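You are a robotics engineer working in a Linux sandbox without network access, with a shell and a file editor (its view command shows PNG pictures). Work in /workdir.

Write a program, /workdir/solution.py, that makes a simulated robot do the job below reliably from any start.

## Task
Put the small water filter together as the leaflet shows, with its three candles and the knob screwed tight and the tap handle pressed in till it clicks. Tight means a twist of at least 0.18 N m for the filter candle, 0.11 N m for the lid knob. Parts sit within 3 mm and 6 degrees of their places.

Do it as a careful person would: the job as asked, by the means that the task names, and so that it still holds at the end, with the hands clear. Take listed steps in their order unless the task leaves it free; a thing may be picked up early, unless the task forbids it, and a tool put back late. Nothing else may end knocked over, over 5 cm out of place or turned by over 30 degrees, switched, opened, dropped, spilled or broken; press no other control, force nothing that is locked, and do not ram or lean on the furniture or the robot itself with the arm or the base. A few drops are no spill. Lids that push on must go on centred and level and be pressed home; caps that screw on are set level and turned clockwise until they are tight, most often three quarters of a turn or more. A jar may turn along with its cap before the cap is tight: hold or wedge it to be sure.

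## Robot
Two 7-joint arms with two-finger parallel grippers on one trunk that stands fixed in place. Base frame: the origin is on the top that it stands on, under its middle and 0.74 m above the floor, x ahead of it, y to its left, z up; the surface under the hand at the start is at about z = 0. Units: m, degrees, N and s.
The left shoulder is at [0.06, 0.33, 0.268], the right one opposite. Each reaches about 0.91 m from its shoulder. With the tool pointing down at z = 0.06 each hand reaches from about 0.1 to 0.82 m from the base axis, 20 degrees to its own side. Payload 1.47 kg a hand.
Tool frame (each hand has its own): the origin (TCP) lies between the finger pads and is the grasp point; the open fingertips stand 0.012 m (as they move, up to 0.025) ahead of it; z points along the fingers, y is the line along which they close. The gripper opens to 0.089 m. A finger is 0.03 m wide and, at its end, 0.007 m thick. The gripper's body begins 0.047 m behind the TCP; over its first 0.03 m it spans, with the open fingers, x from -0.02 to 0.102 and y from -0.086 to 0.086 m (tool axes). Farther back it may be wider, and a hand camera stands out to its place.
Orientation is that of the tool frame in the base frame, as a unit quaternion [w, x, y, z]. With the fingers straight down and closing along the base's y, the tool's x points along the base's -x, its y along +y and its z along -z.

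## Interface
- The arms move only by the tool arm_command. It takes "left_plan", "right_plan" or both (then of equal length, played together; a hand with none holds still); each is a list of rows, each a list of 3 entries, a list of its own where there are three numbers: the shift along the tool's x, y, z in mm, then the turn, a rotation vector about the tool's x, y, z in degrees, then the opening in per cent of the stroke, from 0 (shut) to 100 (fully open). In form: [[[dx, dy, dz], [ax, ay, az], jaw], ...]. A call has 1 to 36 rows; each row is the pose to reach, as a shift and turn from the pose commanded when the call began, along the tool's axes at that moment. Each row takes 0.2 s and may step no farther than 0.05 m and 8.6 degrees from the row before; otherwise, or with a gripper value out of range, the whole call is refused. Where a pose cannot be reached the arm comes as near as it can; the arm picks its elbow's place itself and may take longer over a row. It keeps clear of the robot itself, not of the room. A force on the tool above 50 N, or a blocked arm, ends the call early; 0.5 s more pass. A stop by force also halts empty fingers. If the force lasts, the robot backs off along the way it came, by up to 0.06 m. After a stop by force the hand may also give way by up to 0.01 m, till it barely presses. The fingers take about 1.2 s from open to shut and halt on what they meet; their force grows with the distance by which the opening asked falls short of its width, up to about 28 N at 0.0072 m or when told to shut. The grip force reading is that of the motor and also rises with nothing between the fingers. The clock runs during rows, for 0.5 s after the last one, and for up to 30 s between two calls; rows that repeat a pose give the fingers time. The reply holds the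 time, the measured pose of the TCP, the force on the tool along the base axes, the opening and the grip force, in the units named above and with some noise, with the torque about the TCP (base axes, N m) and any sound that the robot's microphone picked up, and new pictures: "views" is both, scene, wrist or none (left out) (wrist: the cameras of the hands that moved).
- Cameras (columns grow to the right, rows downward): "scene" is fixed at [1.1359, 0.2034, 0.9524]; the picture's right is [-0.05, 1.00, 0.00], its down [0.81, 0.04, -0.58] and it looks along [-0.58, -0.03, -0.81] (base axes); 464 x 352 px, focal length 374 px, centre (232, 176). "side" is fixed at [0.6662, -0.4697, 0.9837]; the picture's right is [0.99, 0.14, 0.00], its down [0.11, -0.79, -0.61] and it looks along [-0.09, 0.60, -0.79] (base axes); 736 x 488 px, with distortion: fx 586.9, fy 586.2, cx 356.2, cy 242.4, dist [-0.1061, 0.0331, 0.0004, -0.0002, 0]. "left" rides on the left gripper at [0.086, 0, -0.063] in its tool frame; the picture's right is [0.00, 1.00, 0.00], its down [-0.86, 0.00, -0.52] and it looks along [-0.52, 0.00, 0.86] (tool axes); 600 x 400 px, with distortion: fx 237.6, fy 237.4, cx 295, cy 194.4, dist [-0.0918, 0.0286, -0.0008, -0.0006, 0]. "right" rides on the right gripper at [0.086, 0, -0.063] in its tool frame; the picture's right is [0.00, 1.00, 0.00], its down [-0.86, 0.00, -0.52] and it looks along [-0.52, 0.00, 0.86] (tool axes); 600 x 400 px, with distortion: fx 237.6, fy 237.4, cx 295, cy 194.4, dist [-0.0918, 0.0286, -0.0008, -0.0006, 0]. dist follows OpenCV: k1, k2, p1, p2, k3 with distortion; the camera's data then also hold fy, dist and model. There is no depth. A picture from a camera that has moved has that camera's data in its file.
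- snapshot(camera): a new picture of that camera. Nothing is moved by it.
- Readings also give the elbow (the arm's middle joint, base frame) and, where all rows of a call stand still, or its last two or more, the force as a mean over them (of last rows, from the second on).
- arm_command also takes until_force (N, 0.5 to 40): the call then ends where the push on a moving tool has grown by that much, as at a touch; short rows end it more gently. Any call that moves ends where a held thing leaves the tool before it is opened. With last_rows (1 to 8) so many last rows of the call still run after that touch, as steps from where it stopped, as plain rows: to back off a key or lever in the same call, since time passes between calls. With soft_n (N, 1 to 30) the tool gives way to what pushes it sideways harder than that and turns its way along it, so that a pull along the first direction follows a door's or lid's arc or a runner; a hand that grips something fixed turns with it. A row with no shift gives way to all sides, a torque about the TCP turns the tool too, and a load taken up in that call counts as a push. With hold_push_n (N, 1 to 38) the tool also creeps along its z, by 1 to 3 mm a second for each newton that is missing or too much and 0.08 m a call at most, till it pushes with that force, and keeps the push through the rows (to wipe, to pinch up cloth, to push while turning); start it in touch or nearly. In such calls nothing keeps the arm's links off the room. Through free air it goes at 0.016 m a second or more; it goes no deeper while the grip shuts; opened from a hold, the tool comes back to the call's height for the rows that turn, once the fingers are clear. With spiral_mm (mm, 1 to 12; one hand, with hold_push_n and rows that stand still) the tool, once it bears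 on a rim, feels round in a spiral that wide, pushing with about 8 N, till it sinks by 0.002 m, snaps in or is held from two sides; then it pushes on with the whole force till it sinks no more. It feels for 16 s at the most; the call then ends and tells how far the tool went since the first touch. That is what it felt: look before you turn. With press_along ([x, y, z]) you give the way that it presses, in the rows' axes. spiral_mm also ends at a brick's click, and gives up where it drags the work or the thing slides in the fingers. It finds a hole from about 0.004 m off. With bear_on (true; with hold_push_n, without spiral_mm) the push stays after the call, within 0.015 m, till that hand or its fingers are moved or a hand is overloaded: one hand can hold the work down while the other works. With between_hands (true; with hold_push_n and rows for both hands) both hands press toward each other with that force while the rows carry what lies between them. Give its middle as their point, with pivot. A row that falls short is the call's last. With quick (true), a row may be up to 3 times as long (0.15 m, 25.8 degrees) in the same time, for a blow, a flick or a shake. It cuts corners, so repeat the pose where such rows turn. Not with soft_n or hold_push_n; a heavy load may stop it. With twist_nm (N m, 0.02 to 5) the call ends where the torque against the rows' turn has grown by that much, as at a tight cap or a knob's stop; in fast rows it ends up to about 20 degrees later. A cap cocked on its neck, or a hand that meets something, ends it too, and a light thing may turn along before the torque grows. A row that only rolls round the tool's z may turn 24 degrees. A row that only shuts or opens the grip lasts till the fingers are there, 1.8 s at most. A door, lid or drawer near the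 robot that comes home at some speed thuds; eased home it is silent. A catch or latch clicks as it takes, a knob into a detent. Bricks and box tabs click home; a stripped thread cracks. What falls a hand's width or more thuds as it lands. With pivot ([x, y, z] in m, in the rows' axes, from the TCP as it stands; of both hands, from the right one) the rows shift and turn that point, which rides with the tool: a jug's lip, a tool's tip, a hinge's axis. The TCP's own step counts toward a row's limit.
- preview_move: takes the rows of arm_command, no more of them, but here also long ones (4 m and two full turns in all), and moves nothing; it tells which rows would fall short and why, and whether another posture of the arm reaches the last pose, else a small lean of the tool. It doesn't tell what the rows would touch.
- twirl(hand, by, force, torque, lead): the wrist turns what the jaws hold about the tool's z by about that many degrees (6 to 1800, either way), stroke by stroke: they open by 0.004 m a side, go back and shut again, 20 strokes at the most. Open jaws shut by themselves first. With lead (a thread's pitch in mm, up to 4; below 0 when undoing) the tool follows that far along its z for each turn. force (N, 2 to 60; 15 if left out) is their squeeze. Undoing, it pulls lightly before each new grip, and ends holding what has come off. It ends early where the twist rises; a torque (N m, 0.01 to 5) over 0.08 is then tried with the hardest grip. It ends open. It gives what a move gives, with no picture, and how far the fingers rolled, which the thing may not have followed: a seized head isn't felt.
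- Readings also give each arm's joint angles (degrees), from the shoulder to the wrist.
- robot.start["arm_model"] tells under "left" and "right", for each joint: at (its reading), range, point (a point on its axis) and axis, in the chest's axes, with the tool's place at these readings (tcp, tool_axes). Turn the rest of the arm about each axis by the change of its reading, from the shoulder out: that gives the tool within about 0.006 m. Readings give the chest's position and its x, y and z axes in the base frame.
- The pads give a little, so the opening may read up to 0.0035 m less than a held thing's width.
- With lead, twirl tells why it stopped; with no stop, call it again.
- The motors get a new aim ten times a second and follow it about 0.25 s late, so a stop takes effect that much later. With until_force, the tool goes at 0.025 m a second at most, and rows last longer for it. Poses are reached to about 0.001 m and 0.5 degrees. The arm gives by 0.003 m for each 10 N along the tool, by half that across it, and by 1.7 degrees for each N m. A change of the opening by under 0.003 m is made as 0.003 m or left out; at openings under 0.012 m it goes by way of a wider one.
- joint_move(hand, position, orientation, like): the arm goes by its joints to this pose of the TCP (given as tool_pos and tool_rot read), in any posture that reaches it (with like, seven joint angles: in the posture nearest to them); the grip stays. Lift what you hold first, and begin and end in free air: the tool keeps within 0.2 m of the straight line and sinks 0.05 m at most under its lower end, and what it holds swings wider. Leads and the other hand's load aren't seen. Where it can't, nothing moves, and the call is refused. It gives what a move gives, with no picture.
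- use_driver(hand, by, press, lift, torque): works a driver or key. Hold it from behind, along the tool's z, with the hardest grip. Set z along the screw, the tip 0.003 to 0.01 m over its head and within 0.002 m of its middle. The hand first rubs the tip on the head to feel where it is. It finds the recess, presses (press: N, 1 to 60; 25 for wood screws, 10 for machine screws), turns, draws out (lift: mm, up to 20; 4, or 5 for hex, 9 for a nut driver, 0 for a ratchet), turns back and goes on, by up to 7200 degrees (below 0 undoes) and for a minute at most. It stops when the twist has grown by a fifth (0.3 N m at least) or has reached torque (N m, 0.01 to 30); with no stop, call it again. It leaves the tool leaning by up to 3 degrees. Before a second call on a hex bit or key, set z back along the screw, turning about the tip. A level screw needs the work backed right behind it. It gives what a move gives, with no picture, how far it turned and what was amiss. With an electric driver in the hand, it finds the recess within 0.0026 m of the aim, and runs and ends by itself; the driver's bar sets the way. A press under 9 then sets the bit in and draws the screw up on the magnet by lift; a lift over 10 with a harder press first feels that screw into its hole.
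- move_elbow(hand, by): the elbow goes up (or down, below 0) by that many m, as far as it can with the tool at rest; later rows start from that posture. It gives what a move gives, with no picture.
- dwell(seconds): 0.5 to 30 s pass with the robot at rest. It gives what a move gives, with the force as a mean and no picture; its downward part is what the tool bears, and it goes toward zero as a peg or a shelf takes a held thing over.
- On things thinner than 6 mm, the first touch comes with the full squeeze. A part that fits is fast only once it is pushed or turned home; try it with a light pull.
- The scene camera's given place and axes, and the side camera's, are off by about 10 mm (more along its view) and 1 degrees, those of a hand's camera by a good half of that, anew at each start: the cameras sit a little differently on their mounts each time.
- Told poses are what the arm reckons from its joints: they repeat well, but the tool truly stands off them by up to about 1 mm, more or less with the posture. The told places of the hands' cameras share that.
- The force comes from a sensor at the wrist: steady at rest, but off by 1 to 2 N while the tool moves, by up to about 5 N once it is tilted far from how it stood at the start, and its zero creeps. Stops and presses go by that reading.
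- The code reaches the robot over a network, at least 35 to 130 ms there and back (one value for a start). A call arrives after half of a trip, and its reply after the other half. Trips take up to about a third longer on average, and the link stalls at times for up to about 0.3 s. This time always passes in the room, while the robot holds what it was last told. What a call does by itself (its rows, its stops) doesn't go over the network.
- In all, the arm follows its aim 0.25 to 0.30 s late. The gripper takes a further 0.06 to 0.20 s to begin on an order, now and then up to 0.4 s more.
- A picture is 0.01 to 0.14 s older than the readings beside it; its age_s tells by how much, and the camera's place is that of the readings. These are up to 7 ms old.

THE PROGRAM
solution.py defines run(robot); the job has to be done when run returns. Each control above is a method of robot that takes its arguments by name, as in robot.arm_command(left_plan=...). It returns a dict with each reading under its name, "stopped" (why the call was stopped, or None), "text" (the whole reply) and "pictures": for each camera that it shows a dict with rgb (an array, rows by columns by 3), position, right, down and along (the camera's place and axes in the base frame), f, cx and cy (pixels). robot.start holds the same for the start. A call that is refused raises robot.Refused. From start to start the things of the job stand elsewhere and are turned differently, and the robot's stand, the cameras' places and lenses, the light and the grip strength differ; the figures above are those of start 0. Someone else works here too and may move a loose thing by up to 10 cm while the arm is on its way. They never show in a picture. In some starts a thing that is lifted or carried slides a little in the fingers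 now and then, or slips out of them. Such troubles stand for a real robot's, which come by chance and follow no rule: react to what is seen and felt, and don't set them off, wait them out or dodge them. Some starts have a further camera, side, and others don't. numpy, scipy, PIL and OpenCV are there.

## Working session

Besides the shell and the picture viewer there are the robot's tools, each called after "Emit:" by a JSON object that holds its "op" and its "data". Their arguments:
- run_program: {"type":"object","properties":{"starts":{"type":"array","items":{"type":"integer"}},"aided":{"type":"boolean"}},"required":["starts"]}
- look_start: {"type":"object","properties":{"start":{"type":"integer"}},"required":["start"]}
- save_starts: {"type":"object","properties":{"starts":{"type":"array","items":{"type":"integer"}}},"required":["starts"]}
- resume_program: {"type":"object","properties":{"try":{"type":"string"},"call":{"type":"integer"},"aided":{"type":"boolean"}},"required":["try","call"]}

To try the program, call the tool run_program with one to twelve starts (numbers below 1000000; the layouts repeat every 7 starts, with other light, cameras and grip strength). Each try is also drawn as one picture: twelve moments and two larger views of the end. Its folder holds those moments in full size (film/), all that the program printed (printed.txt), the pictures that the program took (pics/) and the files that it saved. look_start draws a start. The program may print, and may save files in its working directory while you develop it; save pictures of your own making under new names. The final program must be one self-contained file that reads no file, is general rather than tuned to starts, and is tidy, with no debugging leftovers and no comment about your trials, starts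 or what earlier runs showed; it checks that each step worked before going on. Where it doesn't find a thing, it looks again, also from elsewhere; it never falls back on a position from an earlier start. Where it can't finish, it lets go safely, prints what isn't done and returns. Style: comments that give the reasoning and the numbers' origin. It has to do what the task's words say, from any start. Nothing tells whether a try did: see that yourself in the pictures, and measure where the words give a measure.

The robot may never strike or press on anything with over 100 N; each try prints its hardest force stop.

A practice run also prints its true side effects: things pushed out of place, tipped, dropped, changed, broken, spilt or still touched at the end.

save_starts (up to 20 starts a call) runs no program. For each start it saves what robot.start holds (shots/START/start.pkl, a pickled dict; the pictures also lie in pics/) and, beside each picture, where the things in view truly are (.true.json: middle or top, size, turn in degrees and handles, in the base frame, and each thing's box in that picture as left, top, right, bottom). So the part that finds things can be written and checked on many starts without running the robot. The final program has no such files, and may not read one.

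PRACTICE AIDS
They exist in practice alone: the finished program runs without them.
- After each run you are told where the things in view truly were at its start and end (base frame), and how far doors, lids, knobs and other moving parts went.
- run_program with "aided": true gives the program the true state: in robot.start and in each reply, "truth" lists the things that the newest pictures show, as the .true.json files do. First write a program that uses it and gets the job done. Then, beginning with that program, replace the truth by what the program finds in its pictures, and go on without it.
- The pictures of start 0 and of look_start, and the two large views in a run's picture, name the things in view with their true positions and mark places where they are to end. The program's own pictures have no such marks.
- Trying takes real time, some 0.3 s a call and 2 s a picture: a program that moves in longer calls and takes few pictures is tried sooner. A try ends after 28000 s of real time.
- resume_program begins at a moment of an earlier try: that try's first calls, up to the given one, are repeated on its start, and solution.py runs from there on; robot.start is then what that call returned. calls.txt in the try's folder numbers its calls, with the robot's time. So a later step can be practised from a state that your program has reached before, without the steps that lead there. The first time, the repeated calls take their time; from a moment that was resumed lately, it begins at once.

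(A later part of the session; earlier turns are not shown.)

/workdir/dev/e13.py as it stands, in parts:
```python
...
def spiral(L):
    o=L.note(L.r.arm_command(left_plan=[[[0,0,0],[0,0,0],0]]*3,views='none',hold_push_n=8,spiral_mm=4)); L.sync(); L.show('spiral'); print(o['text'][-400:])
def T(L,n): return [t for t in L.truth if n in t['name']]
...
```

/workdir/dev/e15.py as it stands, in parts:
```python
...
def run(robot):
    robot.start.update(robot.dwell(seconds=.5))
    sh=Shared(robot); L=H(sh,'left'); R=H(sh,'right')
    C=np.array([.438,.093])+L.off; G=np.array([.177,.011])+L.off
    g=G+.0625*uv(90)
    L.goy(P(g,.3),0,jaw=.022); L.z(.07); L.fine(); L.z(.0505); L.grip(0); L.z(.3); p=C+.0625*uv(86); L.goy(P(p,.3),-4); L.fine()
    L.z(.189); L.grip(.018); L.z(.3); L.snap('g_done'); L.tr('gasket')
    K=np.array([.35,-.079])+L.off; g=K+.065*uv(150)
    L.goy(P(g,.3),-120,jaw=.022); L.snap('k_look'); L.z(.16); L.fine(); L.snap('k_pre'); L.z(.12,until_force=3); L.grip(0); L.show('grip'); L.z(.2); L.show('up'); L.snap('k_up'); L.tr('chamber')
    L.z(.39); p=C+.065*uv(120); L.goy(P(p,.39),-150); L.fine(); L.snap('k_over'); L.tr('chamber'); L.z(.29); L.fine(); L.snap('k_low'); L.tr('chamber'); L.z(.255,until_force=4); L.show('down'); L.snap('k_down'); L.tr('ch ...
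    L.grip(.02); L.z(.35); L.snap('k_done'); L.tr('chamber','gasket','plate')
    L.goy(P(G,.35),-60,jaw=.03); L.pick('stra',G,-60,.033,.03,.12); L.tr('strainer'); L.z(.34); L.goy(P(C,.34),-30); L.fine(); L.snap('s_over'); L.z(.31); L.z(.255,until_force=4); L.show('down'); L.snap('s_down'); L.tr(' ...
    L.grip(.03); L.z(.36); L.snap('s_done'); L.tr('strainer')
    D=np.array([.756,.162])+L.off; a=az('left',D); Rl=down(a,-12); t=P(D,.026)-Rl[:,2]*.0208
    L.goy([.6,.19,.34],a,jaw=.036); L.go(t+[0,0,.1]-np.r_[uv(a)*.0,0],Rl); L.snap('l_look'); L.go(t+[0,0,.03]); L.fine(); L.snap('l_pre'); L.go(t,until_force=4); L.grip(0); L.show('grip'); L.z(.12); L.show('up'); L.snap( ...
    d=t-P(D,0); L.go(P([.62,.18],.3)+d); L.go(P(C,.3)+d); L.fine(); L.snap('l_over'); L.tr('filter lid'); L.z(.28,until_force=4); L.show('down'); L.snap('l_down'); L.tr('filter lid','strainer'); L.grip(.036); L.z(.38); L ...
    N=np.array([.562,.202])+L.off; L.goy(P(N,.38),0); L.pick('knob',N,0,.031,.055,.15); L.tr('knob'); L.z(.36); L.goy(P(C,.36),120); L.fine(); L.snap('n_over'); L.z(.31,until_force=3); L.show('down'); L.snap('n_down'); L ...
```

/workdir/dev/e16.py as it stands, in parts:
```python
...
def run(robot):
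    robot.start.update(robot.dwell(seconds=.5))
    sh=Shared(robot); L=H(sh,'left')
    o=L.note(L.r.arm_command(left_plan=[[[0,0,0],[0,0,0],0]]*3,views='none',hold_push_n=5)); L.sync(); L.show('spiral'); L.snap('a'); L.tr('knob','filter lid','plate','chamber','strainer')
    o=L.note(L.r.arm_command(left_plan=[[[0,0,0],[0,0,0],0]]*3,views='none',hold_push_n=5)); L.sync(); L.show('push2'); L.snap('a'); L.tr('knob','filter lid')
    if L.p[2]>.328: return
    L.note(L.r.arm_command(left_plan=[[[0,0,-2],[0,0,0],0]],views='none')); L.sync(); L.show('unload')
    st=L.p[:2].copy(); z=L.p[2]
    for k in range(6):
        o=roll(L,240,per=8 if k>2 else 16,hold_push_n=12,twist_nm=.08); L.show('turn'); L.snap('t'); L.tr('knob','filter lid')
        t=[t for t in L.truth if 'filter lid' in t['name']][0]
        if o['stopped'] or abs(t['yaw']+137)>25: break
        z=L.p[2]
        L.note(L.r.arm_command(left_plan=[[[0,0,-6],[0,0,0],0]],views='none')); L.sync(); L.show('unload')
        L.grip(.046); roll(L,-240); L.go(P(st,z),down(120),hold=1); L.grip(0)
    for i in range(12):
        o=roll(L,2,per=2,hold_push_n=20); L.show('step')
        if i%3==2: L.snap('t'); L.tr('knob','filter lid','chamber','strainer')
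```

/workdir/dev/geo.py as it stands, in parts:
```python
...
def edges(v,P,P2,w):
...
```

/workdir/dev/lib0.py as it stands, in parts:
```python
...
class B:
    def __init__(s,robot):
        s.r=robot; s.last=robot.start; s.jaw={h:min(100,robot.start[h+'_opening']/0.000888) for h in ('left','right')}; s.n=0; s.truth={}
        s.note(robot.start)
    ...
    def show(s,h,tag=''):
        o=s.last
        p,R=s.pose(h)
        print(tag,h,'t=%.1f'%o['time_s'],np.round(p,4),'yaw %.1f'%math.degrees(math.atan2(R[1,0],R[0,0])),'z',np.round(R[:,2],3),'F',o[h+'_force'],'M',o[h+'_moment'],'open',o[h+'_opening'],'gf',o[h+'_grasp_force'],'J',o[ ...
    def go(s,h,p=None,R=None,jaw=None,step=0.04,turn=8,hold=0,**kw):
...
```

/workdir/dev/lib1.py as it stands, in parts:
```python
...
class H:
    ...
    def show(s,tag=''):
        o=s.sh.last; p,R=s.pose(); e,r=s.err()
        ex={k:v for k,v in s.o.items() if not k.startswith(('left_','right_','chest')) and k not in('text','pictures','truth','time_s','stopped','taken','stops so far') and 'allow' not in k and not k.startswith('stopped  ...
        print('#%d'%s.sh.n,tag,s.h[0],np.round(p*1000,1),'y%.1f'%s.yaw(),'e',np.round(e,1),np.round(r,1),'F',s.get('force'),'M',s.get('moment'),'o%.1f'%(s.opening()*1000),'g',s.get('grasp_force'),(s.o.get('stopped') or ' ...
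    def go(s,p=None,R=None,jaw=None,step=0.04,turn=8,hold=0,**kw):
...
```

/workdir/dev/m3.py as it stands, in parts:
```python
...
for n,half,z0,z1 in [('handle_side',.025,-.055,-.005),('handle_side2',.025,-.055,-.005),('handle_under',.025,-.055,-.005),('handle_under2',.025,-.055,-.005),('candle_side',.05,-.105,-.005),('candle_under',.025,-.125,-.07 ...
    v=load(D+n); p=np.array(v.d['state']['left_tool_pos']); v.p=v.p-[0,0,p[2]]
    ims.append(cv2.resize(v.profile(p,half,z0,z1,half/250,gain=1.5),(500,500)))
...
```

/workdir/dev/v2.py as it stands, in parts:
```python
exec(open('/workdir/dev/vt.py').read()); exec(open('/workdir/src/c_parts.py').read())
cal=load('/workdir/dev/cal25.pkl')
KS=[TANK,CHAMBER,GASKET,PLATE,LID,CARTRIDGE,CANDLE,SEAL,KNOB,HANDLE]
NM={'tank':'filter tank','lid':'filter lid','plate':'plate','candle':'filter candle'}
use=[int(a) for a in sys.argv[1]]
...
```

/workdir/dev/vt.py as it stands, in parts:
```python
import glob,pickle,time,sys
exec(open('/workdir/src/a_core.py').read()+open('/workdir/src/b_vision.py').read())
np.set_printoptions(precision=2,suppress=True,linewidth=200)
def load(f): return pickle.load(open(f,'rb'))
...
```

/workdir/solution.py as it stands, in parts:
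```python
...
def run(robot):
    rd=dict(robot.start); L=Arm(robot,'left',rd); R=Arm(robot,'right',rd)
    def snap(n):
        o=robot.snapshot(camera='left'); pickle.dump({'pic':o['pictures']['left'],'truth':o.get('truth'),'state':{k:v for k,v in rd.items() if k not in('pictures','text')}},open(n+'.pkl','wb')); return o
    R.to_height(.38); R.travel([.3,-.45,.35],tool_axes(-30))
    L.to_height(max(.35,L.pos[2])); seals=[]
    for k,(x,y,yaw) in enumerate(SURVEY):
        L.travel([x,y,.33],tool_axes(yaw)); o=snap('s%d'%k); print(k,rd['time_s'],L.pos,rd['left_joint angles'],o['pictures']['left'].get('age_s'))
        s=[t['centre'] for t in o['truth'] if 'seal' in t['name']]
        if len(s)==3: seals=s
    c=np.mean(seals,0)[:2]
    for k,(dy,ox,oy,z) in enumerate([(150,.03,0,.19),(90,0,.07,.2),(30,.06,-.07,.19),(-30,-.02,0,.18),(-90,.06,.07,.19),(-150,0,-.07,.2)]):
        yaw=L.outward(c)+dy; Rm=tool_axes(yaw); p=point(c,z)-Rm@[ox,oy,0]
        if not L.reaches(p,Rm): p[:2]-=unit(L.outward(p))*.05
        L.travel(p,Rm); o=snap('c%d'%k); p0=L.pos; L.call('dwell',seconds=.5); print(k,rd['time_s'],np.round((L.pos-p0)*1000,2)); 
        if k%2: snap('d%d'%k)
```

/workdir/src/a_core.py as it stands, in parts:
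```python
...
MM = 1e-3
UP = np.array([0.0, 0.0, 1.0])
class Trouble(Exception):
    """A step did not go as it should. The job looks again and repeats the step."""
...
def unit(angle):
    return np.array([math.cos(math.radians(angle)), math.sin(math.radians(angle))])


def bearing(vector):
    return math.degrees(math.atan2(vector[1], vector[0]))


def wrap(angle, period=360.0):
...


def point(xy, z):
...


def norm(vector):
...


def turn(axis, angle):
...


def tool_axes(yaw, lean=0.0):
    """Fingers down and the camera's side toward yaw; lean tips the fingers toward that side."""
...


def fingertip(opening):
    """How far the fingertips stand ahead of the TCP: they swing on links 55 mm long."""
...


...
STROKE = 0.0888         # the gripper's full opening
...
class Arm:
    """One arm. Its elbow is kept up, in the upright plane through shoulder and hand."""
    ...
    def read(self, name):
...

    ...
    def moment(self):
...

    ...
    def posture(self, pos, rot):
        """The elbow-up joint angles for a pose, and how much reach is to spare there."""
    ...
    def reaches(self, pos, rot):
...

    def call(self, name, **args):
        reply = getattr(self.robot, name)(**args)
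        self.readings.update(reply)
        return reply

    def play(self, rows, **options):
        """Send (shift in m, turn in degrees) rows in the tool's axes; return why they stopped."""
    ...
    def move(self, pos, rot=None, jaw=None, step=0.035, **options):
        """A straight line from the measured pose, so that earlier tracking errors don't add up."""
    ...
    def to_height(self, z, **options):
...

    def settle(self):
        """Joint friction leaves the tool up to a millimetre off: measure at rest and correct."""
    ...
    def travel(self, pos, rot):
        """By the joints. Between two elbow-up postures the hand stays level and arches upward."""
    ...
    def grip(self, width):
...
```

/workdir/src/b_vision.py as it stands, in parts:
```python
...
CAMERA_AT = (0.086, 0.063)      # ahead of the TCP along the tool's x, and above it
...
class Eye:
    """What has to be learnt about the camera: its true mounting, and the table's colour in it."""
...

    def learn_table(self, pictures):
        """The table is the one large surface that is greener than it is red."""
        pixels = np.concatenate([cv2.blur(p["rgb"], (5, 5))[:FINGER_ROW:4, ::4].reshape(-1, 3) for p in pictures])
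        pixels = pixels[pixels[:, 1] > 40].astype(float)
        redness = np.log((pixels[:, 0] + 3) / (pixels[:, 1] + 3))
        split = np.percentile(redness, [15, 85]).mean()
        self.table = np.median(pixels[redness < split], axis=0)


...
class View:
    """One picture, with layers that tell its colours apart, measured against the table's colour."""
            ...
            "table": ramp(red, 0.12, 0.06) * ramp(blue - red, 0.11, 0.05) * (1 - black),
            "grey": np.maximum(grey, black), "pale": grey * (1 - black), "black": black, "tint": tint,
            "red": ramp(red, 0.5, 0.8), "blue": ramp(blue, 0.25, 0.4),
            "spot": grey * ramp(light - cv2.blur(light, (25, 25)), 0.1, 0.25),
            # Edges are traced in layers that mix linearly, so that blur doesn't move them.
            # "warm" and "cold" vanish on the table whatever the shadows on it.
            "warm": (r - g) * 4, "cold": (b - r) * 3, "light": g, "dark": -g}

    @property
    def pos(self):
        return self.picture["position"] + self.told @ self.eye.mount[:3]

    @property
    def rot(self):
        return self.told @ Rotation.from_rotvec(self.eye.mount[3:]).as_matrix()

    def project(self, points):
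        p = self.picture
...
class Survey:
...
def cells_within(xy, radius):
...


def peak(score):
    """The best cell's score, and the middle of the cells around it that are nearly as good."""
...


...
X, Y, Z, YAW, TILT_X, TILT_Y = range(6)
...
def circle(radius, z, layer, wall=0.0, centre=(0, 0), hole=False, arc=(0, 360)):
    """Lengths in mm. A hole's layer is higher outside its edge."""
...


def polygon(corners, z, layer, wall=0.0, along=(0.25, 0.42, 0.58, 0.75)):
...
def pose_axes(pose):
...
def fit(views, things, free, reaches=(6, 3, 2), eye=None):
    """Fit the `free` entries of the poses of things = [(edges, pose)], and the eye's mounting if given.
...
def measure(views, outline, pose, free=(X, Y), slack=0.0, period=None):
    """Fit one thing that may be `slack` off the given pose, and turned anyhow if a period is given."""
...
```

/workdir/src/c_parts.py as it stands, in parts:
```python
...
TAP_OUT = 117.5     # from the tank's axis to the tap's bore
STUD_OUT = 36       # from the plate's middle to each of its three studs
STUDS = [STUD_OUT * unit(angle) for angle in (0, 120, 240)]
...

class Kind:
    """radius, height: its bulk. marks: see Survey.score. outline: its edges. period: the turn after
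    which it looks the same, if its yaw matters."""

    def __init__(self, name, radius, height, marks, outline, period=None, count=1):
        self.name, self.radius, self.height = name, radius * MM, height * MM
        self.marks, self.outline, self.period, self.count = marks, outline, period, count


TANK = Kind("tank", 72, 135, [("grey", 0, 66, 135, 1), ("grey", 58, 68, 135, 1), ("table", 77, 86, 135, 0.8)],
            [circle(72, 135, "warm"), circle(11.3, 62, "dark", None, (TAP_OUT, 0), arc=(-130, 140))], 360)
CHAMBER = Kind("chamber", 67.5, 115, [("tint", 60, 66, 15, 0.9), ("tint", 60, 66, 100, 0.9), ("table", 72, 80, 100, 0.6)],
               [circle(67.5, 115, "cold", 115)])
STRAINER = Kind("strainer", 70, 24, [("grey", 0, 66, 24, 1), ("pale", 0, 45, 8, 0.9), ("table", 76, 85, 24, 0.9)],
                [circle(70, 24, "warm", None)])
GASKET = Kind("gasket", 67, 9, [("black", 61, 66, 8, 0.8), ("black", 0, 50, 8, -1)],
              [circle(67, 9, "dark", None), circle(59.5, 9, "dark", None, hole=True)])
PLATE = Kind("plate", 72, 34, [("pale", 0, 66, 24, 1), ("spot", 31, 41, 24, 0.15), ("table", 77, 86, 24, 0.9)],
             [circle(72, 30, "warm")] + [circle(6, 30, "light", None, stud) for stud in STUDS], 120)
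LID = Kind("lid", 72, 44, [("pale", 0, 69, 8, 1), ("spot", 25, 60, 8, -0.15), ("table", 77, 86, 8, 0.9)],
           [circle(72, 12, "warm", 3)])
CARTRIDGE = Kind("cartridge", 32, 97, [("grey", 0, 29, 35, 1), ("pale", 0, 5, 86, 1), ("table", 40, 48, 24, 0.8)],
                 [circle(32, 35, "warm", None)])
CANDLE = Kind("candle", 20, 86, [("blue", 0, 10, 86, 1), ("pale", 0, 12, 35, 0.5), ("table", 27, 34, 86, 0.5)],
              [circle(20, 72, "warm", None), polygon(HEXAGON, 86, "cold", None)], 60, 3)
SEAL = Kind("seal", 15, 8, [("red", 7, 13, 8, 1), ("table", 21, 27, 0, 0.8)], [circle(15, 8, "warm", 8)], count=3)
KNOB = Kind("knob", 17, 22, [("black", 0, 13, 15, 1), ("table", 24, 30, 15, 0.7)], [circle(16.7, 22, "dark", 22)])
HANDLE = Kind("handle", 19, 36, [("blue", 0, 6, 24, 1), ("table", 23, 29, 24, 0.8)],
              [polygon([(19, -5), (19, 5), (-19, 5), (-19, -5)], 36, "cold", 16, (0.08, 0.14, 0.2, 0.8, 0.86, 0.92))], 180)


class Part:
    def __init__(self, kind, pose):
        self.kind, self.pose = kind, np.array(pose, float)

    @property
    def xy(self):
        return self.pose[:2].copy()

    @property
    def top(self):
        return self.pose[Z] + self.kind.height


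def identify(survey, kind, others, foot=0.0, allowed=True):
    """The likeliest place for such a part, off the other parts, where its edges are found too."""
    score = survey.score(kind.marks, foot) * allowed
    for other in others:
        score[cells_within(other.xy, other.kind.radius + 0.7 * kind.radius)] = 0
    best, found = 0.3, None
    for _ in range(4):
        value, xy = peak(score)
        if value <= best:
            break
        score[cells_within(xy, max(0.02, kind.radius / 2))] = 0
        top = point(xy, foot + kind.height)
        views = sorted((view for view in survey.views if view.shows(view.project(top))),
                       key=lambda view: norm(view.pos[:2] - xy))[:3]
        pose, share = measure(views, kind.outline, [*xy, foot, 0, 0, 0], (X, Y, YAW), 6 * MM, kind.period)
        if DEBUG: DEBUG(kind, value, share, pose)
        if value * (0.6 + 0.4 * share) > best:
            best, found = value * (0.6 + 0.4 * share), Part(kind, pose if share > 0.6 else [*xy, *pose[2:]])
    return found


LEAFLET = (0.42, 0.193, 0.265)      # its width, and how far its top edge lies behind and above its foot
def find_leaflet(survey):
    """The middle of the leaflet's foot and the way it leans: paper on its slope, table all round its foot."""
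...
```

```bash
cd /workdir; python3 - <<'E'
s=open('src/c_parts.py').read()
s=s.replace('[("tint", 60, 66, 15, 0.9), ("tint", 60, 66, 100, 0.9), ("table", 72, 80, 100, 0.6)]','[("tint", 60, 66, 15, 0.75), ("tint", 60, 66, 100, 0.75), ("table", 72, 80, 100, 0.5)]')
s=s.replace("best, found = 0.3, None","best, found = 0.58, None")
s=s.replace("        if DEBUG: DEBUG(kind, value, share, pose)\n","")
old=s[s.index('class Kind:'):s.index('TANK = Kind')]
new='''class Kind:
    """radius, height: its bulk. marks: see Survey.score. outline: its edges. period: the turn after
    which it looks the same, if its yaw matters.

    grip: the fingertips' height above its foot, its width there, and how far to open for it."""

    def __init__(self, name, radius, height, marks, outline, grip=(0, 0, 0), period=None):
        self.name, self.radius, self.height = name, radius * MM, height * MM
        self.marks, self.outline, self.period = marks, outline, period
        self.tip, self.width, self.opening = np.array(grip) * MM


'''
s=s.replace(old,new)
s=s.replace("arc=(-130, 140))], 360)","arc=(-130, 140))], period=360)")
s=s.replace('[circle(67.5, 115, "cold", 115)])','[circle(67.5, 115, "cold", 115)], (95, 4.8, 24))')
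s=s.replace('[circle(70, 24, "warm", None)])','[circle(70, 24, "warm", None)], (8, 14, 32))')
s=s.replace('hole=True)])','hole=True)], (3, 8.8, 22))')
s=s.replace('for stud in STUDS], 120)','for stud in STUDS], (17.5, 14, 30), 120)')
s=s.replace('[circle(72, 12, "warm", 3)])','[circle(72, 12, "warm", 3)], (21.5, 17.5, 36))')
s=s.replace('[circle(32, 35, "warm", None)])','[circle(32, 35, "warm", None)], (70, 14, 36))')
s=s.replace('"cold", None)], 60, 3)','"cold", None)], (48, 38.4, 56), 60)')
s=s.replace('"warm", 8)], count=3)','"warm", 8)], (1.7, 28.5, 44))')
s=s.replace('"dark", 22)])','"dark", 22)], (6.5, 33.5, 48))')
s=s.replace('0.86, 0.92))], 180)','0.86, 0.92))], (22, 38, 52), 180)')
open('src/c_parts.py','w').write(s)
E
cat > src/d_bench.py <<'E'


# ---------------------------------------------------------------------------------------------
# The left arm among the things on the table: getting about, looking, picking up, putting down
# ---------------------------------------------------------------------------------------------

# Hand places and yaws from which every spot of the table within reach is seen from several sides.
SURVEY = [(0.45, 0.30, 150), (0.58, 0.36, -150), (0.64, 0.40, -70), (0.66, 0.30, 20), (0.60, 0.05, -20),
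          (0.55, 0.02, -110), (0.38, -0.10, -60), (0.33, 0.0, -170), (0.27, 0.02, 40), (0.40, 0.15, 100)]
SURVEY_Z = 0.33
ROBOT_POSTS = [(0, 0, 0.06, 1.0), (0.06, 0.33, 0.08, 0.35), (0.06, -0.33, 0.08, 0.35)]  # x, y, radius, top
LOOSE = [CHAMBER, STRAINER, GASKET, PLATE, LID, CARTRIDGE, *[CANDLE] * 3, *[SEAL] * 3, KNOB, HANDLE]


def hand_points(opening):
    """Points on the underside of the fingers, their links, the gripper's body and the camera."""
    tip, half = fingertip(opening) / MM, opening / 2 / MM
    rows = [(15, half, tip), (15, half + 7, tip), (15, half + 12.5, tip - 10), (7, half + 16, -18),
            (7, half + 33, -35), (7, half + 48, -50), (20, 50, -47), (20, 0, -47)]
    points = [(x * a, y * b, z) for x, y, z in rows for a in (-1, 0, 1) for b in (-1, 1)]
    points += [(x, y, z) for x, z in ((30, -47), (72, -55), (110, -60), (-56, -80)) for y in (-25, 0, 25)]
    return np.array(points) * MM


class Bench:
    def __init__(self, robot):
        self.robot, self.eye = robot, Eye()
        readings = dict(robot.start)
        self.arm, self.helper = Arm(robot, "left", readings), Arm(robot, "right", readings)
        self.tank = self.leaflet = None
        self.loose, self.built = [], []
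        self.held = None    # the part in the fingers; its foot and its axes in the tool frame
        self.held_foot, self.held_axes = None, None

    # --- Getting about ---

    def clearance(self, pos, rot, opening, ignore=()):
        """The least distance from the hand to anything known. Things count as posts from the table up."""
        points = pos + hand_points(opening) @ rot.T
        posts = np.array(ROBOT_POSTS + [(*p.xy, p.kind.radius, p.top) for p in self.loose + self.built
                                        if p not in ignore and p is not self.held])
        if self.tank and self.tank not in ignore:
            posts = np.vstack([posts, (*self.tap, 0.02, 0.082)])
        gaps = np.maximum(np.linalg.norm(points[:, None, :2] - posts[:, :2], axis=-1) - posts[:, 2],
                          points[:, None, 2] - posts[:, 3])
        if self.leaflet:
            (foot, lean), (width, depth, height) = self.leaflet, LEAFLET
            along, back = (points[:, :2] - foot) @ unit(lean - 90), (points[:, :2] - foot) @ unit(lean)
            above = (points[:, 2] * depth - back * height) / math.hypot(depth, height)
            gaps = np.append(gaps, np.max([abs(along) - width / 2, back - depth, above], axis=0))
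        return gaps.min()

    @property
    def tap(self):
        return self.tank.xy + TAP_OUT * MM * unit(self.tank.pose[YAW])

    def within_reach(self, pos, rot):
        """The same place, drawn in toward the shoulder as far as the arm's length asks."""
        pos = np.array(pos, float)
        while self.arm.posture(pos, rot)[1] < 0.015:
            pos[:2] -= 0.005 * unit(self.arm.outward(pos))
        return pos

    def overhead(self, pos, rot):
        """The place above pos where the hand and its load clear everything."""
        hang = 0.025 if self.held is None else max(0.025, -(rot @ self.held_foot)[2])
        height = max([LEAFLET[2]] + [part.top for part in self.built]) + hang + 0.025
        return self.within_reach(point(pos, max(pos[2], height)), rot)

    def rise(self):
        """Straight up past the neighbours first, since far out the arm has to draw in higher up."""
        arm = self.arm
        start, top = arm.pos, self.overhead(arm.pos, arm.goal[1])
        if norm(top[:2] - start[:2]) > 0.01 and start[2] < 0.12:
            arm.move(self.within_reach(start + 0.11 * UP, arm.goal[1]))
        if top[2] - arm.pos[2] > 0.005:
            arm.move(top)

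    def go(self, pos, rot, jaw=None):
        arm = self.arm
        roll = abs(arm.posture(pos, rot)[0][6] - arm.read("joint angles")[6])
        near = norm(pos[:2] - arm.pos[:2]) < 0.1 and roll < 45 and self.held is None
        if not (near and all(self.clearance(arm.pos + t * (pos - arm.pos), r, STROKE) > 0.008
                             for t, r in ((0, arm.rot), (0.33, arm.rot), (0.67, rot), (1, rot)))):
            self.rise()
            arm.travel(self.overhead(pos, rot), rot)
        if norm(pos - arm.pos) > 3 * MM or jaw not in (None, arm.jaw):
            arm.move(pos, rot, jaw)

    # --- Looking ---

    def view(self):
        return View(self.robot.snapshot(camera="left")["pictures"]["left"], self.eye)

    def lookout(self, target, radius, rot, aside=0.0):
        """The TCP's place from which a round thing is seen almost from above, whole and clear of the fingers.

        The picture ends 12 degrees behind straight down, so the camera stands just inside the thing's edge."""
        camera = target + point(rot[:2, 0] * max(0.012, radius - 0.017), 0.14 + 0.7 * radius) + aside * rot[:, 1]
        pos = self.within_reach(camera - rot @ (CAMERA_AT[0], 0, -CAMERA_AT[1]), rot)
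        while pos[2] < SURVEY_Z and self.clearance(pos, rot, STROKE) < 0.015:
            pos = self.within_reach(pos + 0.01 * UP, rot)
        return pos

    def look(self, target, radius, rot, jaw=None, aside=0.0):
        self.go(self.lookout(target, radius, rot, aside), rot, jaw)
        self.arm.call("dwell", seconds=0.5)     # the picture is older than the readings: be at rest
        return self.view()

    def look_twice(self, target, radius):
        """From two opposite sides, which gives heights and tilts and cancels the camera's own errors."""
        outward = self.arm.outward(target)
        sides = sorted((-90, 90), key=lambda side: abs(side - self.arm.read("joint angles")[6]))
        return [self.look(target, radius, tool_axes(outward + side)) for side in sides]

    def survey_pictures(self):
        pictures = []
        for x, y, yaw in SURVEY:
            self.go(self.overhead(point((x, y), SURVEY_Z), tool_axes(yaw)), tool_axes(yaw))
            pictures.append(self.robot.snapshot(camera="left")["pictures"]["left"])
        return pictures

    def calibrate(self, views, seals, reaches):
        """The camera's mounting is the one under which the seals stay put from view to view."""
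        poses, shares = fit(views, [(SEAL.outline, pose) for pose in seals], (X, Y), reaches, self.eye)
        if np.median(shares) < 0.7:
            self.eye.mount = np.zeros(6)
            raise Trouble("the seals don't agree from view to view")
        return poses

    def get_bearings(self):
        """Calibrate the camera and find everything."""
        pictures = self.survey_pictures()
        self.eye.learn_table(pictures)
        views = [View(picture, self.eye) for picture in pictures]
        sightings = []
        for view in views:
            score, peaks = Survey([view]).score(SEAL.marks), []
            for _ in range(3):
                peaks.append(peak(score))
                score[cells_within(peaks[-1][1], 0.025)] = 0
            sightings.append(peaks)
        seals = [[*xy, 0, 0, 0, 0] for value, xy in max(sightings, key=lambda peaks: sum(v for v, _ in peaks))]
        seals = self.calibrate(views, seals, (14, 9, 5, 2.5, 2))

        survey = Survey(views)
        value, *leaflet = find_leaflet(survey)
        self.leaflet = leaflet if value > 0.8 else None
        self.tank = identify(survey, TANK, [])
        if self.tank is None:
            raise Trouble("the tank is not in sight")
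        self.built = [self.tank]
        self.find_loose(survey, LOOSE)

        # Near views, with the seals all over the picture, bring the error down to about 0.2 mm.
        middle = point(np.median(seals[:, :2], axis=0), 0.03)
        for side, radius, aside in ((150, 0.07, 0), (90, 0, 0.07), (30, 0.08, -0.07), (-30, 0, 0), (-90, 0.08, 0.07),
                                    (-150, 0.03, -0.07)):
            rot = tool_axes(self.arm.outward(middle) + side)
            views.append(self.look(middle + 0.7 * (0.08 - radius) * UP, radius, rot, aside=aside))
        self.calibrate(views, seals, (3, 2))

    def find_loose(self, survey, kinds):
        """Look for parts of these kinds; raise if one stays missing."""
        missing = []
        for kind in kinds:
            others = self.built + [part for part in self.loose if {kind, part.kind} != {GASKET, STRAINER}]
            part = identify(survey, kind, others)
            if kind is GASKET:      # it is handed over lying on the strainer's rim
                part = identify(survey, kind, others, STRAINER.height) or part
            if part is None:
                missing.append(kind.name)
            else:
                self.loose.append(part)
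        if missing:
            raise Trouble("not in sight: " + ", ".join(missing))

    # --- Picking up ---

    def plan_grasp(self, part):
        """The tool pose with the most room around it. Far out, leaning the hand keeps the elbow high."""
        kind, options = part.kind, []
        walled = kind in (GASKET, CHAMBER)
        if kind is HANDLE:      # by the bar's ends, which squares it in the fingers
            yaws = part.pose[YAW] + np.array([90, 270])
        elif kind is PLATE:     # the fingers pass between the studs
            yaws = part.pose[YAW] + np.arange(0, 360, 60)
        else:
            yaws = np.arange(0, 360, 10)
        for yaw in yaws:
            for lean in (0, 12):
                for side in (-90, 90) if walled else (0,):
                    rot = tool_axes(yaw, lean)
                    xy = part.xy + walled * (kind.radius - kind.width / 2) * unit(yaw + side)
                    tip = max(part.pose[Z] + kind.tip, 1.2 * MM + 0.015 * math.sin(math.radians(lean)))
                    pos = point(xy, tip) - fingertip(kind.width) * rot[:, 2]
                    angles, spare = self.arm.posture(pos, rot)
                    if self.arm.reaches(pos, rot) and abs(angles[6]) < 150:
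                        room = self.clearance(pos, rot, kind.opening, self.beneath(part))
                        options.append((min(room, 0.012) + 0.2 * min(spare, 0.06) - 0.003 * (lean > 0)
                                        - 1e-5 * abs(angles[6]), pos, rot))
        if not options:
            raise Trouble(f"the {kind.name} is out of reach")
        return max(options, key=lambda option: option[0])[1:]

    def beneath(self, part):
        """The part, and what it lies on or in."""
        return [other for other in self.loose + self.built if norm(other.xy - part.xy) < other.kind.radius]

    def pick(self, part):
        arm, kind = self.arm, part.kind
        view = self.look(point(part.xy, part.top), kind.radius, self.plan_grasp(part)[1], kind.opening)
        pose, share = measure([view], kind.outline, part.pose, (X, Y, YAW), 6 * MM, kind.period)
        LOG("pick", kind.name, share, (pose - part.pose)[:2] * 1000, pose)
        if share < 0.55:
            raise Trouble(f"the {kind.name} is no longer where it was seen")
        part.pose = pose
        pos, rot = self.plan_grasp(part)
        above = point(pos, part.top + 0.035)
        self.go(point(pos, max(above[2], arm.pos[2])), rot)
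        arm.move(above)
        arm.settle()
        if arm.move(pos, until_force=4):
            raise Trouble(f"the fingers met something beside the {kind.name}")
        # A seal squashes under the full grip and would then not go over its stud.
        arm.grip(kind.width - 1.5 * MM if kind is SEAL else 0.0)
        if abs(arm.opening - kind.width) > 2.5 * MM:
            raise Trouble(f"the fingers did not close on the {kind.name} as they should")
        self.loose.remove(part)
        self.held, self.held_axes = part, arm.rot.T @ pose_axes(pose)
        self.held_foot = arm.rot.T @ (pose[:3] - arm.pos)
        # The fingers have centred what they hold between them.
        self.held_foot[1] = round(self.held_foot[1] / kind.radius) * (kind.radius - kind.width / 2)
        SNAP("held")
        self.rise()

    # --- Putting down ---

    def carrying(self, foot, yaw):
        """The tool pose that stands the held part upright with its foot there, turned to that yaw."""
        rot = turn(UP, yaw) @ self.held_axes.T
        return foot - rot @ self.held_foot, rot

    def yaw_for(self, tool_yaw):
        """The held part's yaw when the tool has that yaw."""
        return tool_yaw - bearing(self.held_axes[1, :2]) - 90

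    def lower(self, foot, yaw, depth):
        """Bring the held part down by feel into a seat that is `depth` deep."""
        arm = self.arm
        pos, rot = self.carrying(foot, yaw)
        self.go(pos + (depth + 0.012) * UP, rot)
        arm.settle()
        SNAP("over")
        for n in range(13):
            aim = pos + point((n > 0) * (1.2 if n < 7 else 2.4) * MM * unit(60 * n + 30 * (n > 6)), 0)
            if n:
                arm.move(aim + (depth + 0.002) * UP)
            touched = arm.move(aim - 0.005 * UP, until_force=4)
            LOG("touch", touched, (arm.pos - pos) * 1000)
            if not touched:
                raise Trouble(f"the {self.held.kind.name} met no seat")
            if arm.pos[2] - pos[2] > 2.5 * MM:
                arm.press(5)
                LOG("pushed", (arm.pos - pos) * 1000, arm.force, arm.moment)
                arm.ease()
            if arm.pos[2] - pos[2] < 2.5 * MM:
                return
        raise Trouble(f"the {self.held.kind.name} does not go into its seat")

    def let_go(self, opening=None):
        """Open, and note where the part was left."""
        arm, part = self.arm, self.held
        part.pose = np.array([*(arm.pos + arm.rot @ self.held_foot), bearing((arm.rot @ self.held_axes)[:, 0]), 0, 0])
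        self.held = None
        arm.grip(opening or part.kind.opening)
        return part
E
python3 - <<'E'
s=open('/workdir/src/a_core.py').read()
s+='''
    def press(self, force):
        """Creep straight down until the tool bears with that force."""
        self.play([(np.zeros(3), np.zeros(3))] * 3, hold_push_n=force, press_along=(-self.rot[2]).tolist())

    def ease(self):
        """Take the load off. Under a press the arm gives by about 0.5 mm a newton."""
        self.play([(self.rot[2] * 0.5 * MM * max(0.0, self.force[2] - 1), np.zeros(3))])

    def bear(self, force):
        """Change the downward push to that force by position, so that the arm stays stiff.

        A pressing arm also shoves outward; drawing in by 0.15 mm a newton and giving way to what
        is left over keeps the push upright."""
        more = force - self.force[2]
        aside = 0.2 * self.force[:2] - 0.12 * more * unit(self.outward(self.pos))
        self.play([(self.rot.T @ point(aside, -0.5 * more) * MM, np.zeros(3))] * 2)

    def roll(self, angle, step, about=None, **options):
        """Turn clockwise, seen from above, about the upright line through the TCP or another point."""
        count, down = math.ceil(abs(angle) / step), -self.rot[2]
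        arm = np.zeros(3) if about is None else self.rot.T @ (self.pos - about)
        if about is None:
            down = np.array([0.0, 0.0, 1.0])    # only a pure roll may take long steps
        angles = angle * np.arange(1, count + 1) / count
        self.goal = (self.goal[0], turn(UP, -angle) @ self.goal[1])
        return self.play([(turn(down, a) @ arm - arm, a * down) for a in angles], **options)
'''
s=s.replace('''        reply = getattr(self.robot, name)(**args)
        self.readings.update(reply)
''','''        reply = getattr(self.robot, name)(**args)
        self.readings.update(reply, heard=reply.get("heard") or "")
''')
open('/workdir/src/a_core.py','w').write(s)
E
cat > src/e_job.py <<'E'


# ---------------------------------------------------------------------------------------------
# The job, in the leaflet's order. Heights are those of each part's foot in the finished filter.
# ---------------------------------------------------------------------------------------------

SEAT = {HANDLE: 0.046, CARTRIDGE: 0.024, PLATE: 0.127, SEAL: 0.139, CANDLE: 0.147, GASKET: 0.139,
        CHAMBER: 0.148, STRAINER: 0.243, LID: 0.259, KNOB: 0.290}
STUD_TOP = 0.157
PARKED = (0.30, -0.45, 0.35)


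class Job(Bench):
    def next_part(self, kind):
        return min((part for part in self.loose if part.kind is kind), key=lambda part: norm(part.xy - self.tank.xy))

    def top_part(self, kind):
        return [part for part in self.built if part.kind is kind][-1]

    def install(self, opening=None):
        part = self.let_go(opening)
        part.pose[Z] = SEAT[part.kind]
        self.built.append(part)
        return part

    def park_helper(self):
        self.helper.to_height(max(0.38, self.helper.pos[2]))
        self.helper.travel(np.array(PARKED), tool_axes(-30))

    def start(self):
        self.park_helper()
        self.arm.to_height(max(0.35, self.arm.pos[2]))
        self.get_bearings()

    def check(self, name, views, outline, pose, free, slack=4 * MM, least=0.5):
        found, share = measure(views, outline, pose, free, slack)
        LOG("check", name, round(share, 2), (found - pose)[:3] * 1000, found[3:])
        if share < least:
            raise Trouble(f"the {name} is not seen where it should be")
        return found

    def check_seated(self, part):
        """Measure a large round part from two sides: it must lie level, at its height, on the one below."""
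        views = self.look_twice(point(part.xy, part.top), part.kind.radius)
        part.pose = self.check(part.kind.name, views, part.kind.outline, part.pose,
                               (X, Y, Z, TILT_X, TILT_Y, YAW))
        return views

    # --- Tap handle ---

    def measure_tank(self):
        tank, arm = self.tank, self.arm
        views = [self.look(point(tank.xy, tank.top), TANK.radius, tool_axes(tank.pose[YAW] + side)) for side in (-60, 60)]
        outline = TANK.outline
        if len(self.built) > 1:
            outline = [TANK.outline[0], HANDLE_IN_TAP]
        tank.pose = self.check("tank", views, outline, tank.pose, (X, Y, YAW), 6 * MM)

    def insert_handle(self):
        self.measure_tank()
        along = self.tank.pose[YAW]
        view = self.look(point(self.tap, 0.062), 0.012, tool_axes(along))
        bore = self.check("tap", [view], TAP, [*self.tap, 0, along, 0, 0], (X, Y))
        self.pick(self.next_part(HANDLE))
        yaw = self.yaw_for(along)
        # It slides in freely until a millimetre short of home.
        self.lower(point(bore, SEAT[HANDLE] + MM), yaw, 0.015)
        self.install()
        self.arm.to_height(0.2)

    def click_handle(self):
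        """The tank tips over at about 12 N on the tap, so the left hand holds its far rim down."""
        arm, helper, handle = self.arm, self.helper, self.top_part(HANDLE)
        along = self.tank.pose[YAW]
        rim = self.tank.xy - 0.0705 * unit(along)
        yaw = min(along + np.array([120, 180, 240]), key=lambda yaw: abs(wrap(yaw - arm.outward(rim))))
        self.go(point(rim, self.tank.top + fingertip(0) + 0.012), tool_axes(yaw), 0.0)
        if not arm.to_height(self.tank.top + fingertip(0) - 0.006, until_force=4):
            raise Trouble("the tank's rim was not felt")
        arm.bear(14)
        arm.bear(16)
        try:
            helper.travel(point(self.tap + 0.1 * unit(along), 0.3), tool_axes(along))
            helper.move(point(self.tap, handle.top + 0.1), jaw=0.0)
            helper.to_height(handle.top + fingertip(0) + 0.01)
            helper.settle()
            if not helper.to_height(handle.top + fingertip(0) - 0.006, until_force=4):
                raise Trouble("the tap handle was not felt")
            for force in (8, 14, 20, 25, 30, 34, 38, 41, 43):
                helper.bear(force)
                LOG("press", helper.pos * 1000, helper.force, arm.read("tool_pos"), arm.force, helper.read_sound())
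                if helper.read_sound():
                    break
            else:
                raise Trouble("the tap handle did not click")
        finally:
            helper.ease()
            helper.move(point(helper.pos, 0.2))
            helper.move(point(self.tap + 0.1 * unit(along), 0.3))
            helper.travel(np.array(PARKED), tool_axes(-30))
            arm.ease()
            arm.to_height(0.2)

    # --- Parts that are set down ---

    def set_cartridge(self):
        self.measure_tank()
        self.pick(self.next_part(CARTRIDGE))
        self.lower(point(self.tank.xy, SEAT[CARTRIDGE]), self.yaw_for(self.tank.pose[YAW]), 0.011)
        self.install(0.03)
        self.arm.to_height(0.2)

    def set_plate(self):
        self.measure_tank()
        self.pick(self.next_part(PLATE))
        # One stud lies opposite the tap.
        wanted = self.yaw_for(self.tank.pose[YAW])
        yaw = wanted + wrap(self.tank.pose[YAW] + 180 - wanted, 120)
        self.lower(point(self.tank.xy, SEAT[PLATE]), yaw, 0.008)
        self.check_seated(self.install())

    def stud(self, index):
        """Measure the plate again, and one of its studs from straight above."""
        plate = self.top_part(PLATE)
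        direction = plate.pose[YAW] + 120 * index
        xy = plate.xy + STUD_OUT * MM * unit(direction)
        rot = tool_axes(self.arm.outward(xy) + np.clip(wrap(direction - self.arm.outward(xy)), -150, 150))
        view = self.look(point(xy, STUD_TOP), 0.035, rot)
        plate.pose = self.check("plate", [view], [PLATE.outline[0], PLATE.outline[1 + index]], plate.pose, (X, Y, YAW))
        xy = plate.xy + STUD_OUT * MM * unit(plate.pose[YAW] + 120 * index)
        return self.check("stud", [view], STUD, [*xy, STUD_TOP, 0, 0, 0], (X, Y), 0)[:2], rot

    def set_seal(self, index):
        arm = self.arm
        xy, rot = self.stud(index)
        self.pick(self.next_part(SEAL))
        pos, rot = self.carrying(point(xy, STUD_TOP), self.yaw_for(bearing(rot[:, 1]) + 90))
        self.go(pos + 0.01 * UP, rot)
        arm.settle()
        SNAP("over")
        try:
            arm.move(pos - 0.004 * UP, until_force=4)
        except Trouble:
            pass
        LOG("seal", (arm.pos - pos) * 1000)
        seal = self.install()
        seal.pose[:2] = xy
        arm.move(point(xy, STUD_TOP + 0.045), tool_axes(arm.yaw))
        arm.grip(0.016)
        home = seal.top + fingertip(0.016)
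        arm.move(point(xy, STUD_TOP + 0.034))
        arm.settle()
        arm.to_height(home - 0.014, until_force=24)
        LOG("seal pushed", (arm.pos - point(xy, home)) * 1000)
        arm.to_height(0.22)

    # --- Screwing ---

    def screw(self, part, start, tip, width, opening, torque):
        """Turn the held part, which has just found its thread, until it is tight."""
        arm = self.arm
        axis = arm.pos + arm.rot @ self.held_foot
        arm.press(5)
        arm.roll(60, 6, axis, hold_push_n=5, press_along=(-arm.rot[2]).tolist())
        arm.ease()
        part = self.install(opening=part.kind.width + 0.008)
        turned, facing = 60, part.pose[YAW]
        z = start + tip + fingertip(width)
        yaw = arm.outward(axis) + 150
        if part.kind is CANDLE:     # onto the flats of its hexagon
            yaw += wrap(facing + 30 - yaw, 60) - 15 * 0
        yaw = yaw - 60 if yaw - arm.outward(axis) > 160 else yaw
        arm.move(point(axis, z), tool_axes(arm.yaw))
        arm.roll(wrap(arm.yaw - arm.outward(axis)) - (yaw - arm.outward(axis)), 22)
        for stroke in range(8):
            arm.move(point(axis, z), tool_axes(yaw), opening if stroke == 0 else None)
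            arm.grip(0.0)
            LOG("regrip", turned, arm.opening, arm.pos * 1000, arm.moment)
            arm.press(12)
            zero = arm.moment[2]
            if turned < 1000:
                stopped = arm.roll(240, 16, hold_push_n=12, twist_nm=0.12)
            else:
                arm.press(20)
                for _ in range(2):
                    stopped = arm.roll(90, 2.5, hold_push_n=20, twist_nm=0.08)
                    if stopped:
                        break
            turned += (yaw - arm.yaw) % 360
            LOG("stroke", turned, stopped, arm.pos * 1000, arm.force, arm.moment)
            if stopped:
                for _ in range(15):
                    arm.roll(2, 2, hold_push_n=20)
                    LOG("tighten", arm.yaw, arm.force, arm.moment)
                    if arm.moment[2] - zero > torque:
                        arm.ease()
                        arm.grip(opening)
                        return
            z -= 1.75 * MM * ((yaw - arm.yaw) % 360) / 360
            arm.ease()
            arm.grip(opening)
            arm.roll(-((yaw - arm.yaw) % 360), 22)
        raise Trouble("does not get tight")

    def screw_candle(self, index):
        xy, rot = self.stud(index)
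        self.pick(self.next_part(CANDLE))
        self.lower(point(xy, 0.152), self.yaw_for(self.arm.outward(xy) + 30), 0.005)
        self.screw(self.held, 0.152, 0.074, 0.0242, 0.038, 0.3)

    def set_gasket(self):
        arm, plate = self.arm, self.top_part(PLATE)
        views = self.look_twice(point(plate.xy, STUD_TOP + 0.02), PLATE.radius)
        plate.pose = self.check("plate", views, PLATE.outline[:1], plate.pose, (X, Y))
        self.pick(self.next_part(GASKET))
        side = 90 * np.sign(self.held_foot[1])
        yaw = min((plate.pose[YAW] + 60 + 120 * k - side for k in range(3)),
                  key=lambda yaw: abs(wrap(yaw - arm.outward(plate.xy))))
        pos, rot = self.carrying(point(plate.xy, STUD_TOP), self.yaw_for(yaw))
        self.go(pos + 0.015 * UP, rot)
        arm.settle()
        SNAP("over")
        arm.move(pos - 0.01 * UP, until_force=3)
        LOG("gasket", (arm.pos - pos) * 1000)
        self.install(0.018)
        views = self.look_twice(point(plate.xy, STUD_TOP + 0.02), PLATE.radius)
        plate.pose = self.check("plate", views, PLATE.outline[:1], plate.pose, (X, Y))
        gasket = self.top_part(GASKET)
        gasket.pose = self.check("gasket", views, GASKET.outline[1:], gasket.pose, (X, Y, Z, TILT_X, TILT_Y), least=0)

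    def set_on(self, kind, below, depth):
        xy = self.top_part(below).xy
        self.pick(self.next_part(kind))
        self.lower(point(xy, SEAT[kind]), self.yaw_for(self.tank.pose[YAW] + 60), depth)
        self.check_seated(self.install())

    def screw_knob(self):
        xy = self.top_part(LID).xy
        self.pick(self.next_part(KNOB))
        self.lower(point(xy, 0.294), self.yaw_for(self.arm.outward(xy) + 30), 0.009)
        self.screw(self.held, 0.294, KNOB.tip, KNOB.width, 0.044, 0.24)

    def steps(self):
        return [("the first look round", self.start), ("the tap handle", self.insert_handle),
                ("the tap handle's click", self.click_handle), ("the cartridge", self.set_cartridge),
                ("the candle plate", self.set_plate),
                *[(f"seal {k + 1}", lambda k=k: self.set_seal(k)) for k in range(3)],
                *[(f"candle {k + 1}", lambda k=k: self.screw_candle(k)) for k in range(3)],
                ("the gasket", self.set_gasket), ("the chamber", lambda: self.set_on(CHAMBER, PLATE, 0.009)),
                ("the strainer", lambda: self.set_on(STRAINER, CHAMBER, 0.02)),
                ("the lid", lambda: self.set_on(LID, STRAINER, 0.009)), ("the knob", self.screw_knob)]

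    def recover(self):
        arm = self.arm
        SNAP("trouble")
        arm.goal = (arm.pos, tool_axes(arm.yaw) if abs(arm.rot[2, 2]) > 0.995 else arm.rot)
        if self.held is not None and arm.read("grasp_force") > 1.5 and abs(arm.opening - self.held.kind.width) < 2.5 * MM:
            raise RuntimeError("still holding")
        kinds = [part.kind for part in self.loose] + ([self.held.kind] if self.held else [])
        self.held = None
        arm.grip(0.05)
        self.rise()
        self.loose = []
        self.find_loose(Survey([View(p, self.eye) for p in self.survey_pictures()]), sorted(kinds, key=LOOSE.index))


def run(robot):
    job = Job(robot)
    first = RESUME(job)
    for number, (name, step) in enumerate(job.steps()):
        if number < first:
            continue
        MARK(job, number, name)
        for attempt in range(4):
            try:
                step()
                break
            except Trouble as trouble:
                print(f"{name}: {trouble}")
                job.recover()
        else:
            return
    job.rise()
    SNAP("end")
E
python3 - <<'E'
s=open('/workdir/src/c_parts.py').read()
s=s.replace('''

class Part:''','''
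TAP = [circle(11.3, 62, "dark", None, arc=(-130, 140))]
STUD = [circle(6, 0, "light", None)]
HANDLE_IN_TAP = polygon([(TAP_OUT + 5, -19), (TAP_OUT + 5, 19), (TAP_OUT - 5, 19), (TAP_OUT - 5, -19)], 82, "cold", 16,
                        (0.08, 0.14, 0.2, 0.8, 0.86, 0.92))


class Part:''',1)
open('/workdir/src/c_parts.py','w').write(s)
s=open('/workdir/src/a_core.py').read()
s=s.replace('''    @property
    def pos(self):''','''    def read_sound(self):
        return self.readings["heard"]

    @property
    def pos(self):''',1)
open('/workdir/src/a_core.py','w').write(s)
E
cat > dev/harness.py <<'E'


# ---- development harness (not part of the final program) ----
import pickle, os, glob, traceback, time as _time
np.set_printoptions(precision=1, suppress=True, linewidth=220)
_G = dict(n=0, step='', job=None, log=None, label='', t=0)
def _f(x):
    if isinstance(x, np.ndarray) and x.shape == (6,): return str(np.r_[x[:3] * 1000, x[3:]])
    if isinstance(x, np.ndarray) and x.size and abs(x).max() < 1: return np.array2string(x, precision=2)
    if isinstance(x, float): return '%.4g' % x
    if isinstance(x, str): return x.replace('the force on the tool changed by as much as was asked', 'UF').split('; the commanded')[0][:150]
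    return str(x)
def LOG(*a):
    _G['log'].write('#%d t%.0f ' % (_G['n'], _G['t']) + ' '.join(_f(x) for x in a) + '\n'); _G['log'].flush()
_print = print
def print(*a): LOG('PRINT', *a); _print('#%d' % _G['n'], *[_f(x) for x in a])
def SNAP(label):
    _G['label'] = label; job = _G['job']; job.view()
def MARK(job, number, name):
    _G['step'] = '%02d' % number; LOG('=====', number, name)
    P = lambda p: (p.kind.name, p.pose.copy())
    pickle.dump(dict(n=_G['n'], number=number, eye=(job.eye.table, job.eye.mount), leaflet=job.leaflet, loose=[P(p) for p in job.loose], built=[P(p) for p in job.built], jaw=(job.arm.jaw, job.helper.jaw)), open('state%02d.pk' % number, 'wb'))
def RESUME(job):
    _G['job'] = job
    if not FROM: return 0
    s = pickle.load(open('/workdir/runs/%s/state%02d.pk' % FROM, 'rb')); K = {k.name: k for k in LOOSE + [TANK]}
    job.eye.table, job.eye.mount = s['eye']; job.leaflet = s['leaflet']; _G['n'] = s['n']
    job.loose = [Part(K[n], p) for n, p in s['loose']]; job.built = [Part(K[n], p) for n, p in s['built']]; job.tank = job.built[0]
    job.arm.call('dwell', seconds=.5); job.arm.jaw, job.helper.jaw = s['jaw']
    for a in (job.arm, job.helper): a.goal = (a.pos, a.rot)
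    return FROM[1]
class _Proxy:
    def __init__(s, r): s._r = r; s.start = r.start; s.Refused = r.Refused; s.last = {}
    def __getattr__(s, name):
        def call(**kw):
            try: o = getattr(s._r, name)(**kw)
            except s._r.Refused as e: LOG('REFUSED', name, str(e)); raise
            _G['n'] += 1; _G['t'] = o.get('time_s', _G['t']); job = _G['job']
            if name == 'snapshot':
                f = '%04d_%s%s' % (_G['n'], _G['step'], _G['label'])
                held = job.held and (job.held.kind.name, job.held_foot, job.held_axes)
                pickle.dump(dict(pic=o['pictures'][kw['camera']], truth=o.get('truth'), state=dict(s.last), eye=(job.eye.table, job.eye.mount), held=held), open(f + '.pkl', 'wb'))
                if _G['label'] and held and o.get('truth'):
                    T = [t for t in o['truth'] if t['name'].endswith({'candle': 'filter candle', 'lid': 'filter lid'}.get(held[0], held[0]))]
                    want = job.arm.pos + job.arm.rot @ (held[1] + held[2] @ (UP * job.held.kind.height / 2))
                    if T:
                        t = min(T, key=lambda t: norm(t['centre'] - want)); LOG('   TRUTH', _G['label'], held[0], 'off', (t['centre'] - want) * 1000, 'tool', job.arm.rot.T @ (t['centre'] - want) * 1000, 'tilt', t['tilt'], 'yaw', t['yaw'])
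                _G['label'] = ''
            else:
                s.last.update({k: v for k, v in o.items() if k not in ('pictures', 'text', 'truth')})
                h = 'right' if 'right_plan' in kw or kw.get('hand') == 'right' else 'left'
                _G['calls'].write('#%d t%.1f %s %s %s %s o%.1f g%s F%s M%s j7 %s %s %s\n' % (_G['n'], _G['t'], name, h[0], {k: v for k, v in kw.items() if k in ('until_force', 'hold_push_n', 'twist_nm', 'spiral_mm')} or '', np.array(o[h + '_tool_pos']) * 1000, o[h + '_opening'] * 1000, o[h + '_grasp_force'], o[h + '_force'], o[h + '_moment'], o[h + '_joint angles'][6], _f(o['stopped'] or ''), o.get('heard') or '')); _G['calls'].flush()
                if o.get('heard'): LOG('heard', o['heard'])
            return o
        return call
_run = run
def run(robot):
    _G['log'] = open('log.txt', 'w'); _G['calls'] = open('moves.txt', 'w'); t = _time.time()
    try: _run(_Proxy(robot))
    except Exception: LOG(traceback.format_exc().replace('\n', '\n ')[-1500:].encode()); _print('EXC', traceback.format_exc()[-500:])
    _print('end at', _G['n'], _G['t'], 'real', round(_time.time() - t))
E
cat > dev/mk.sh <<'E'
#!/bin/bash
# mk.sh [run step]: development build, optionally resuming at a step of an earlier run
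cd /workdir
cat src/a_core.py src/b_vision.py src/c_parts.py src/d_bench.py src/e_job.py dev/harness.py > solution.py
if [ -n "$1" ]; then echo "FROM=('$1',$2)" >> solution.py; python3 -c "import pickle;print('call',pickle.load(open('runs/$1/state%02d.pk'%$2,'rb'))['n'])"; else echo "FROM=None" >> solution.py; fi
python3 -m pyflakes solution.py 2>/dev/null | head; python3 -c "exec(open('solution.py').read())"
E
chmod +x dev/mk.sh; dev/mk.sh
```

```text
(no output)
```

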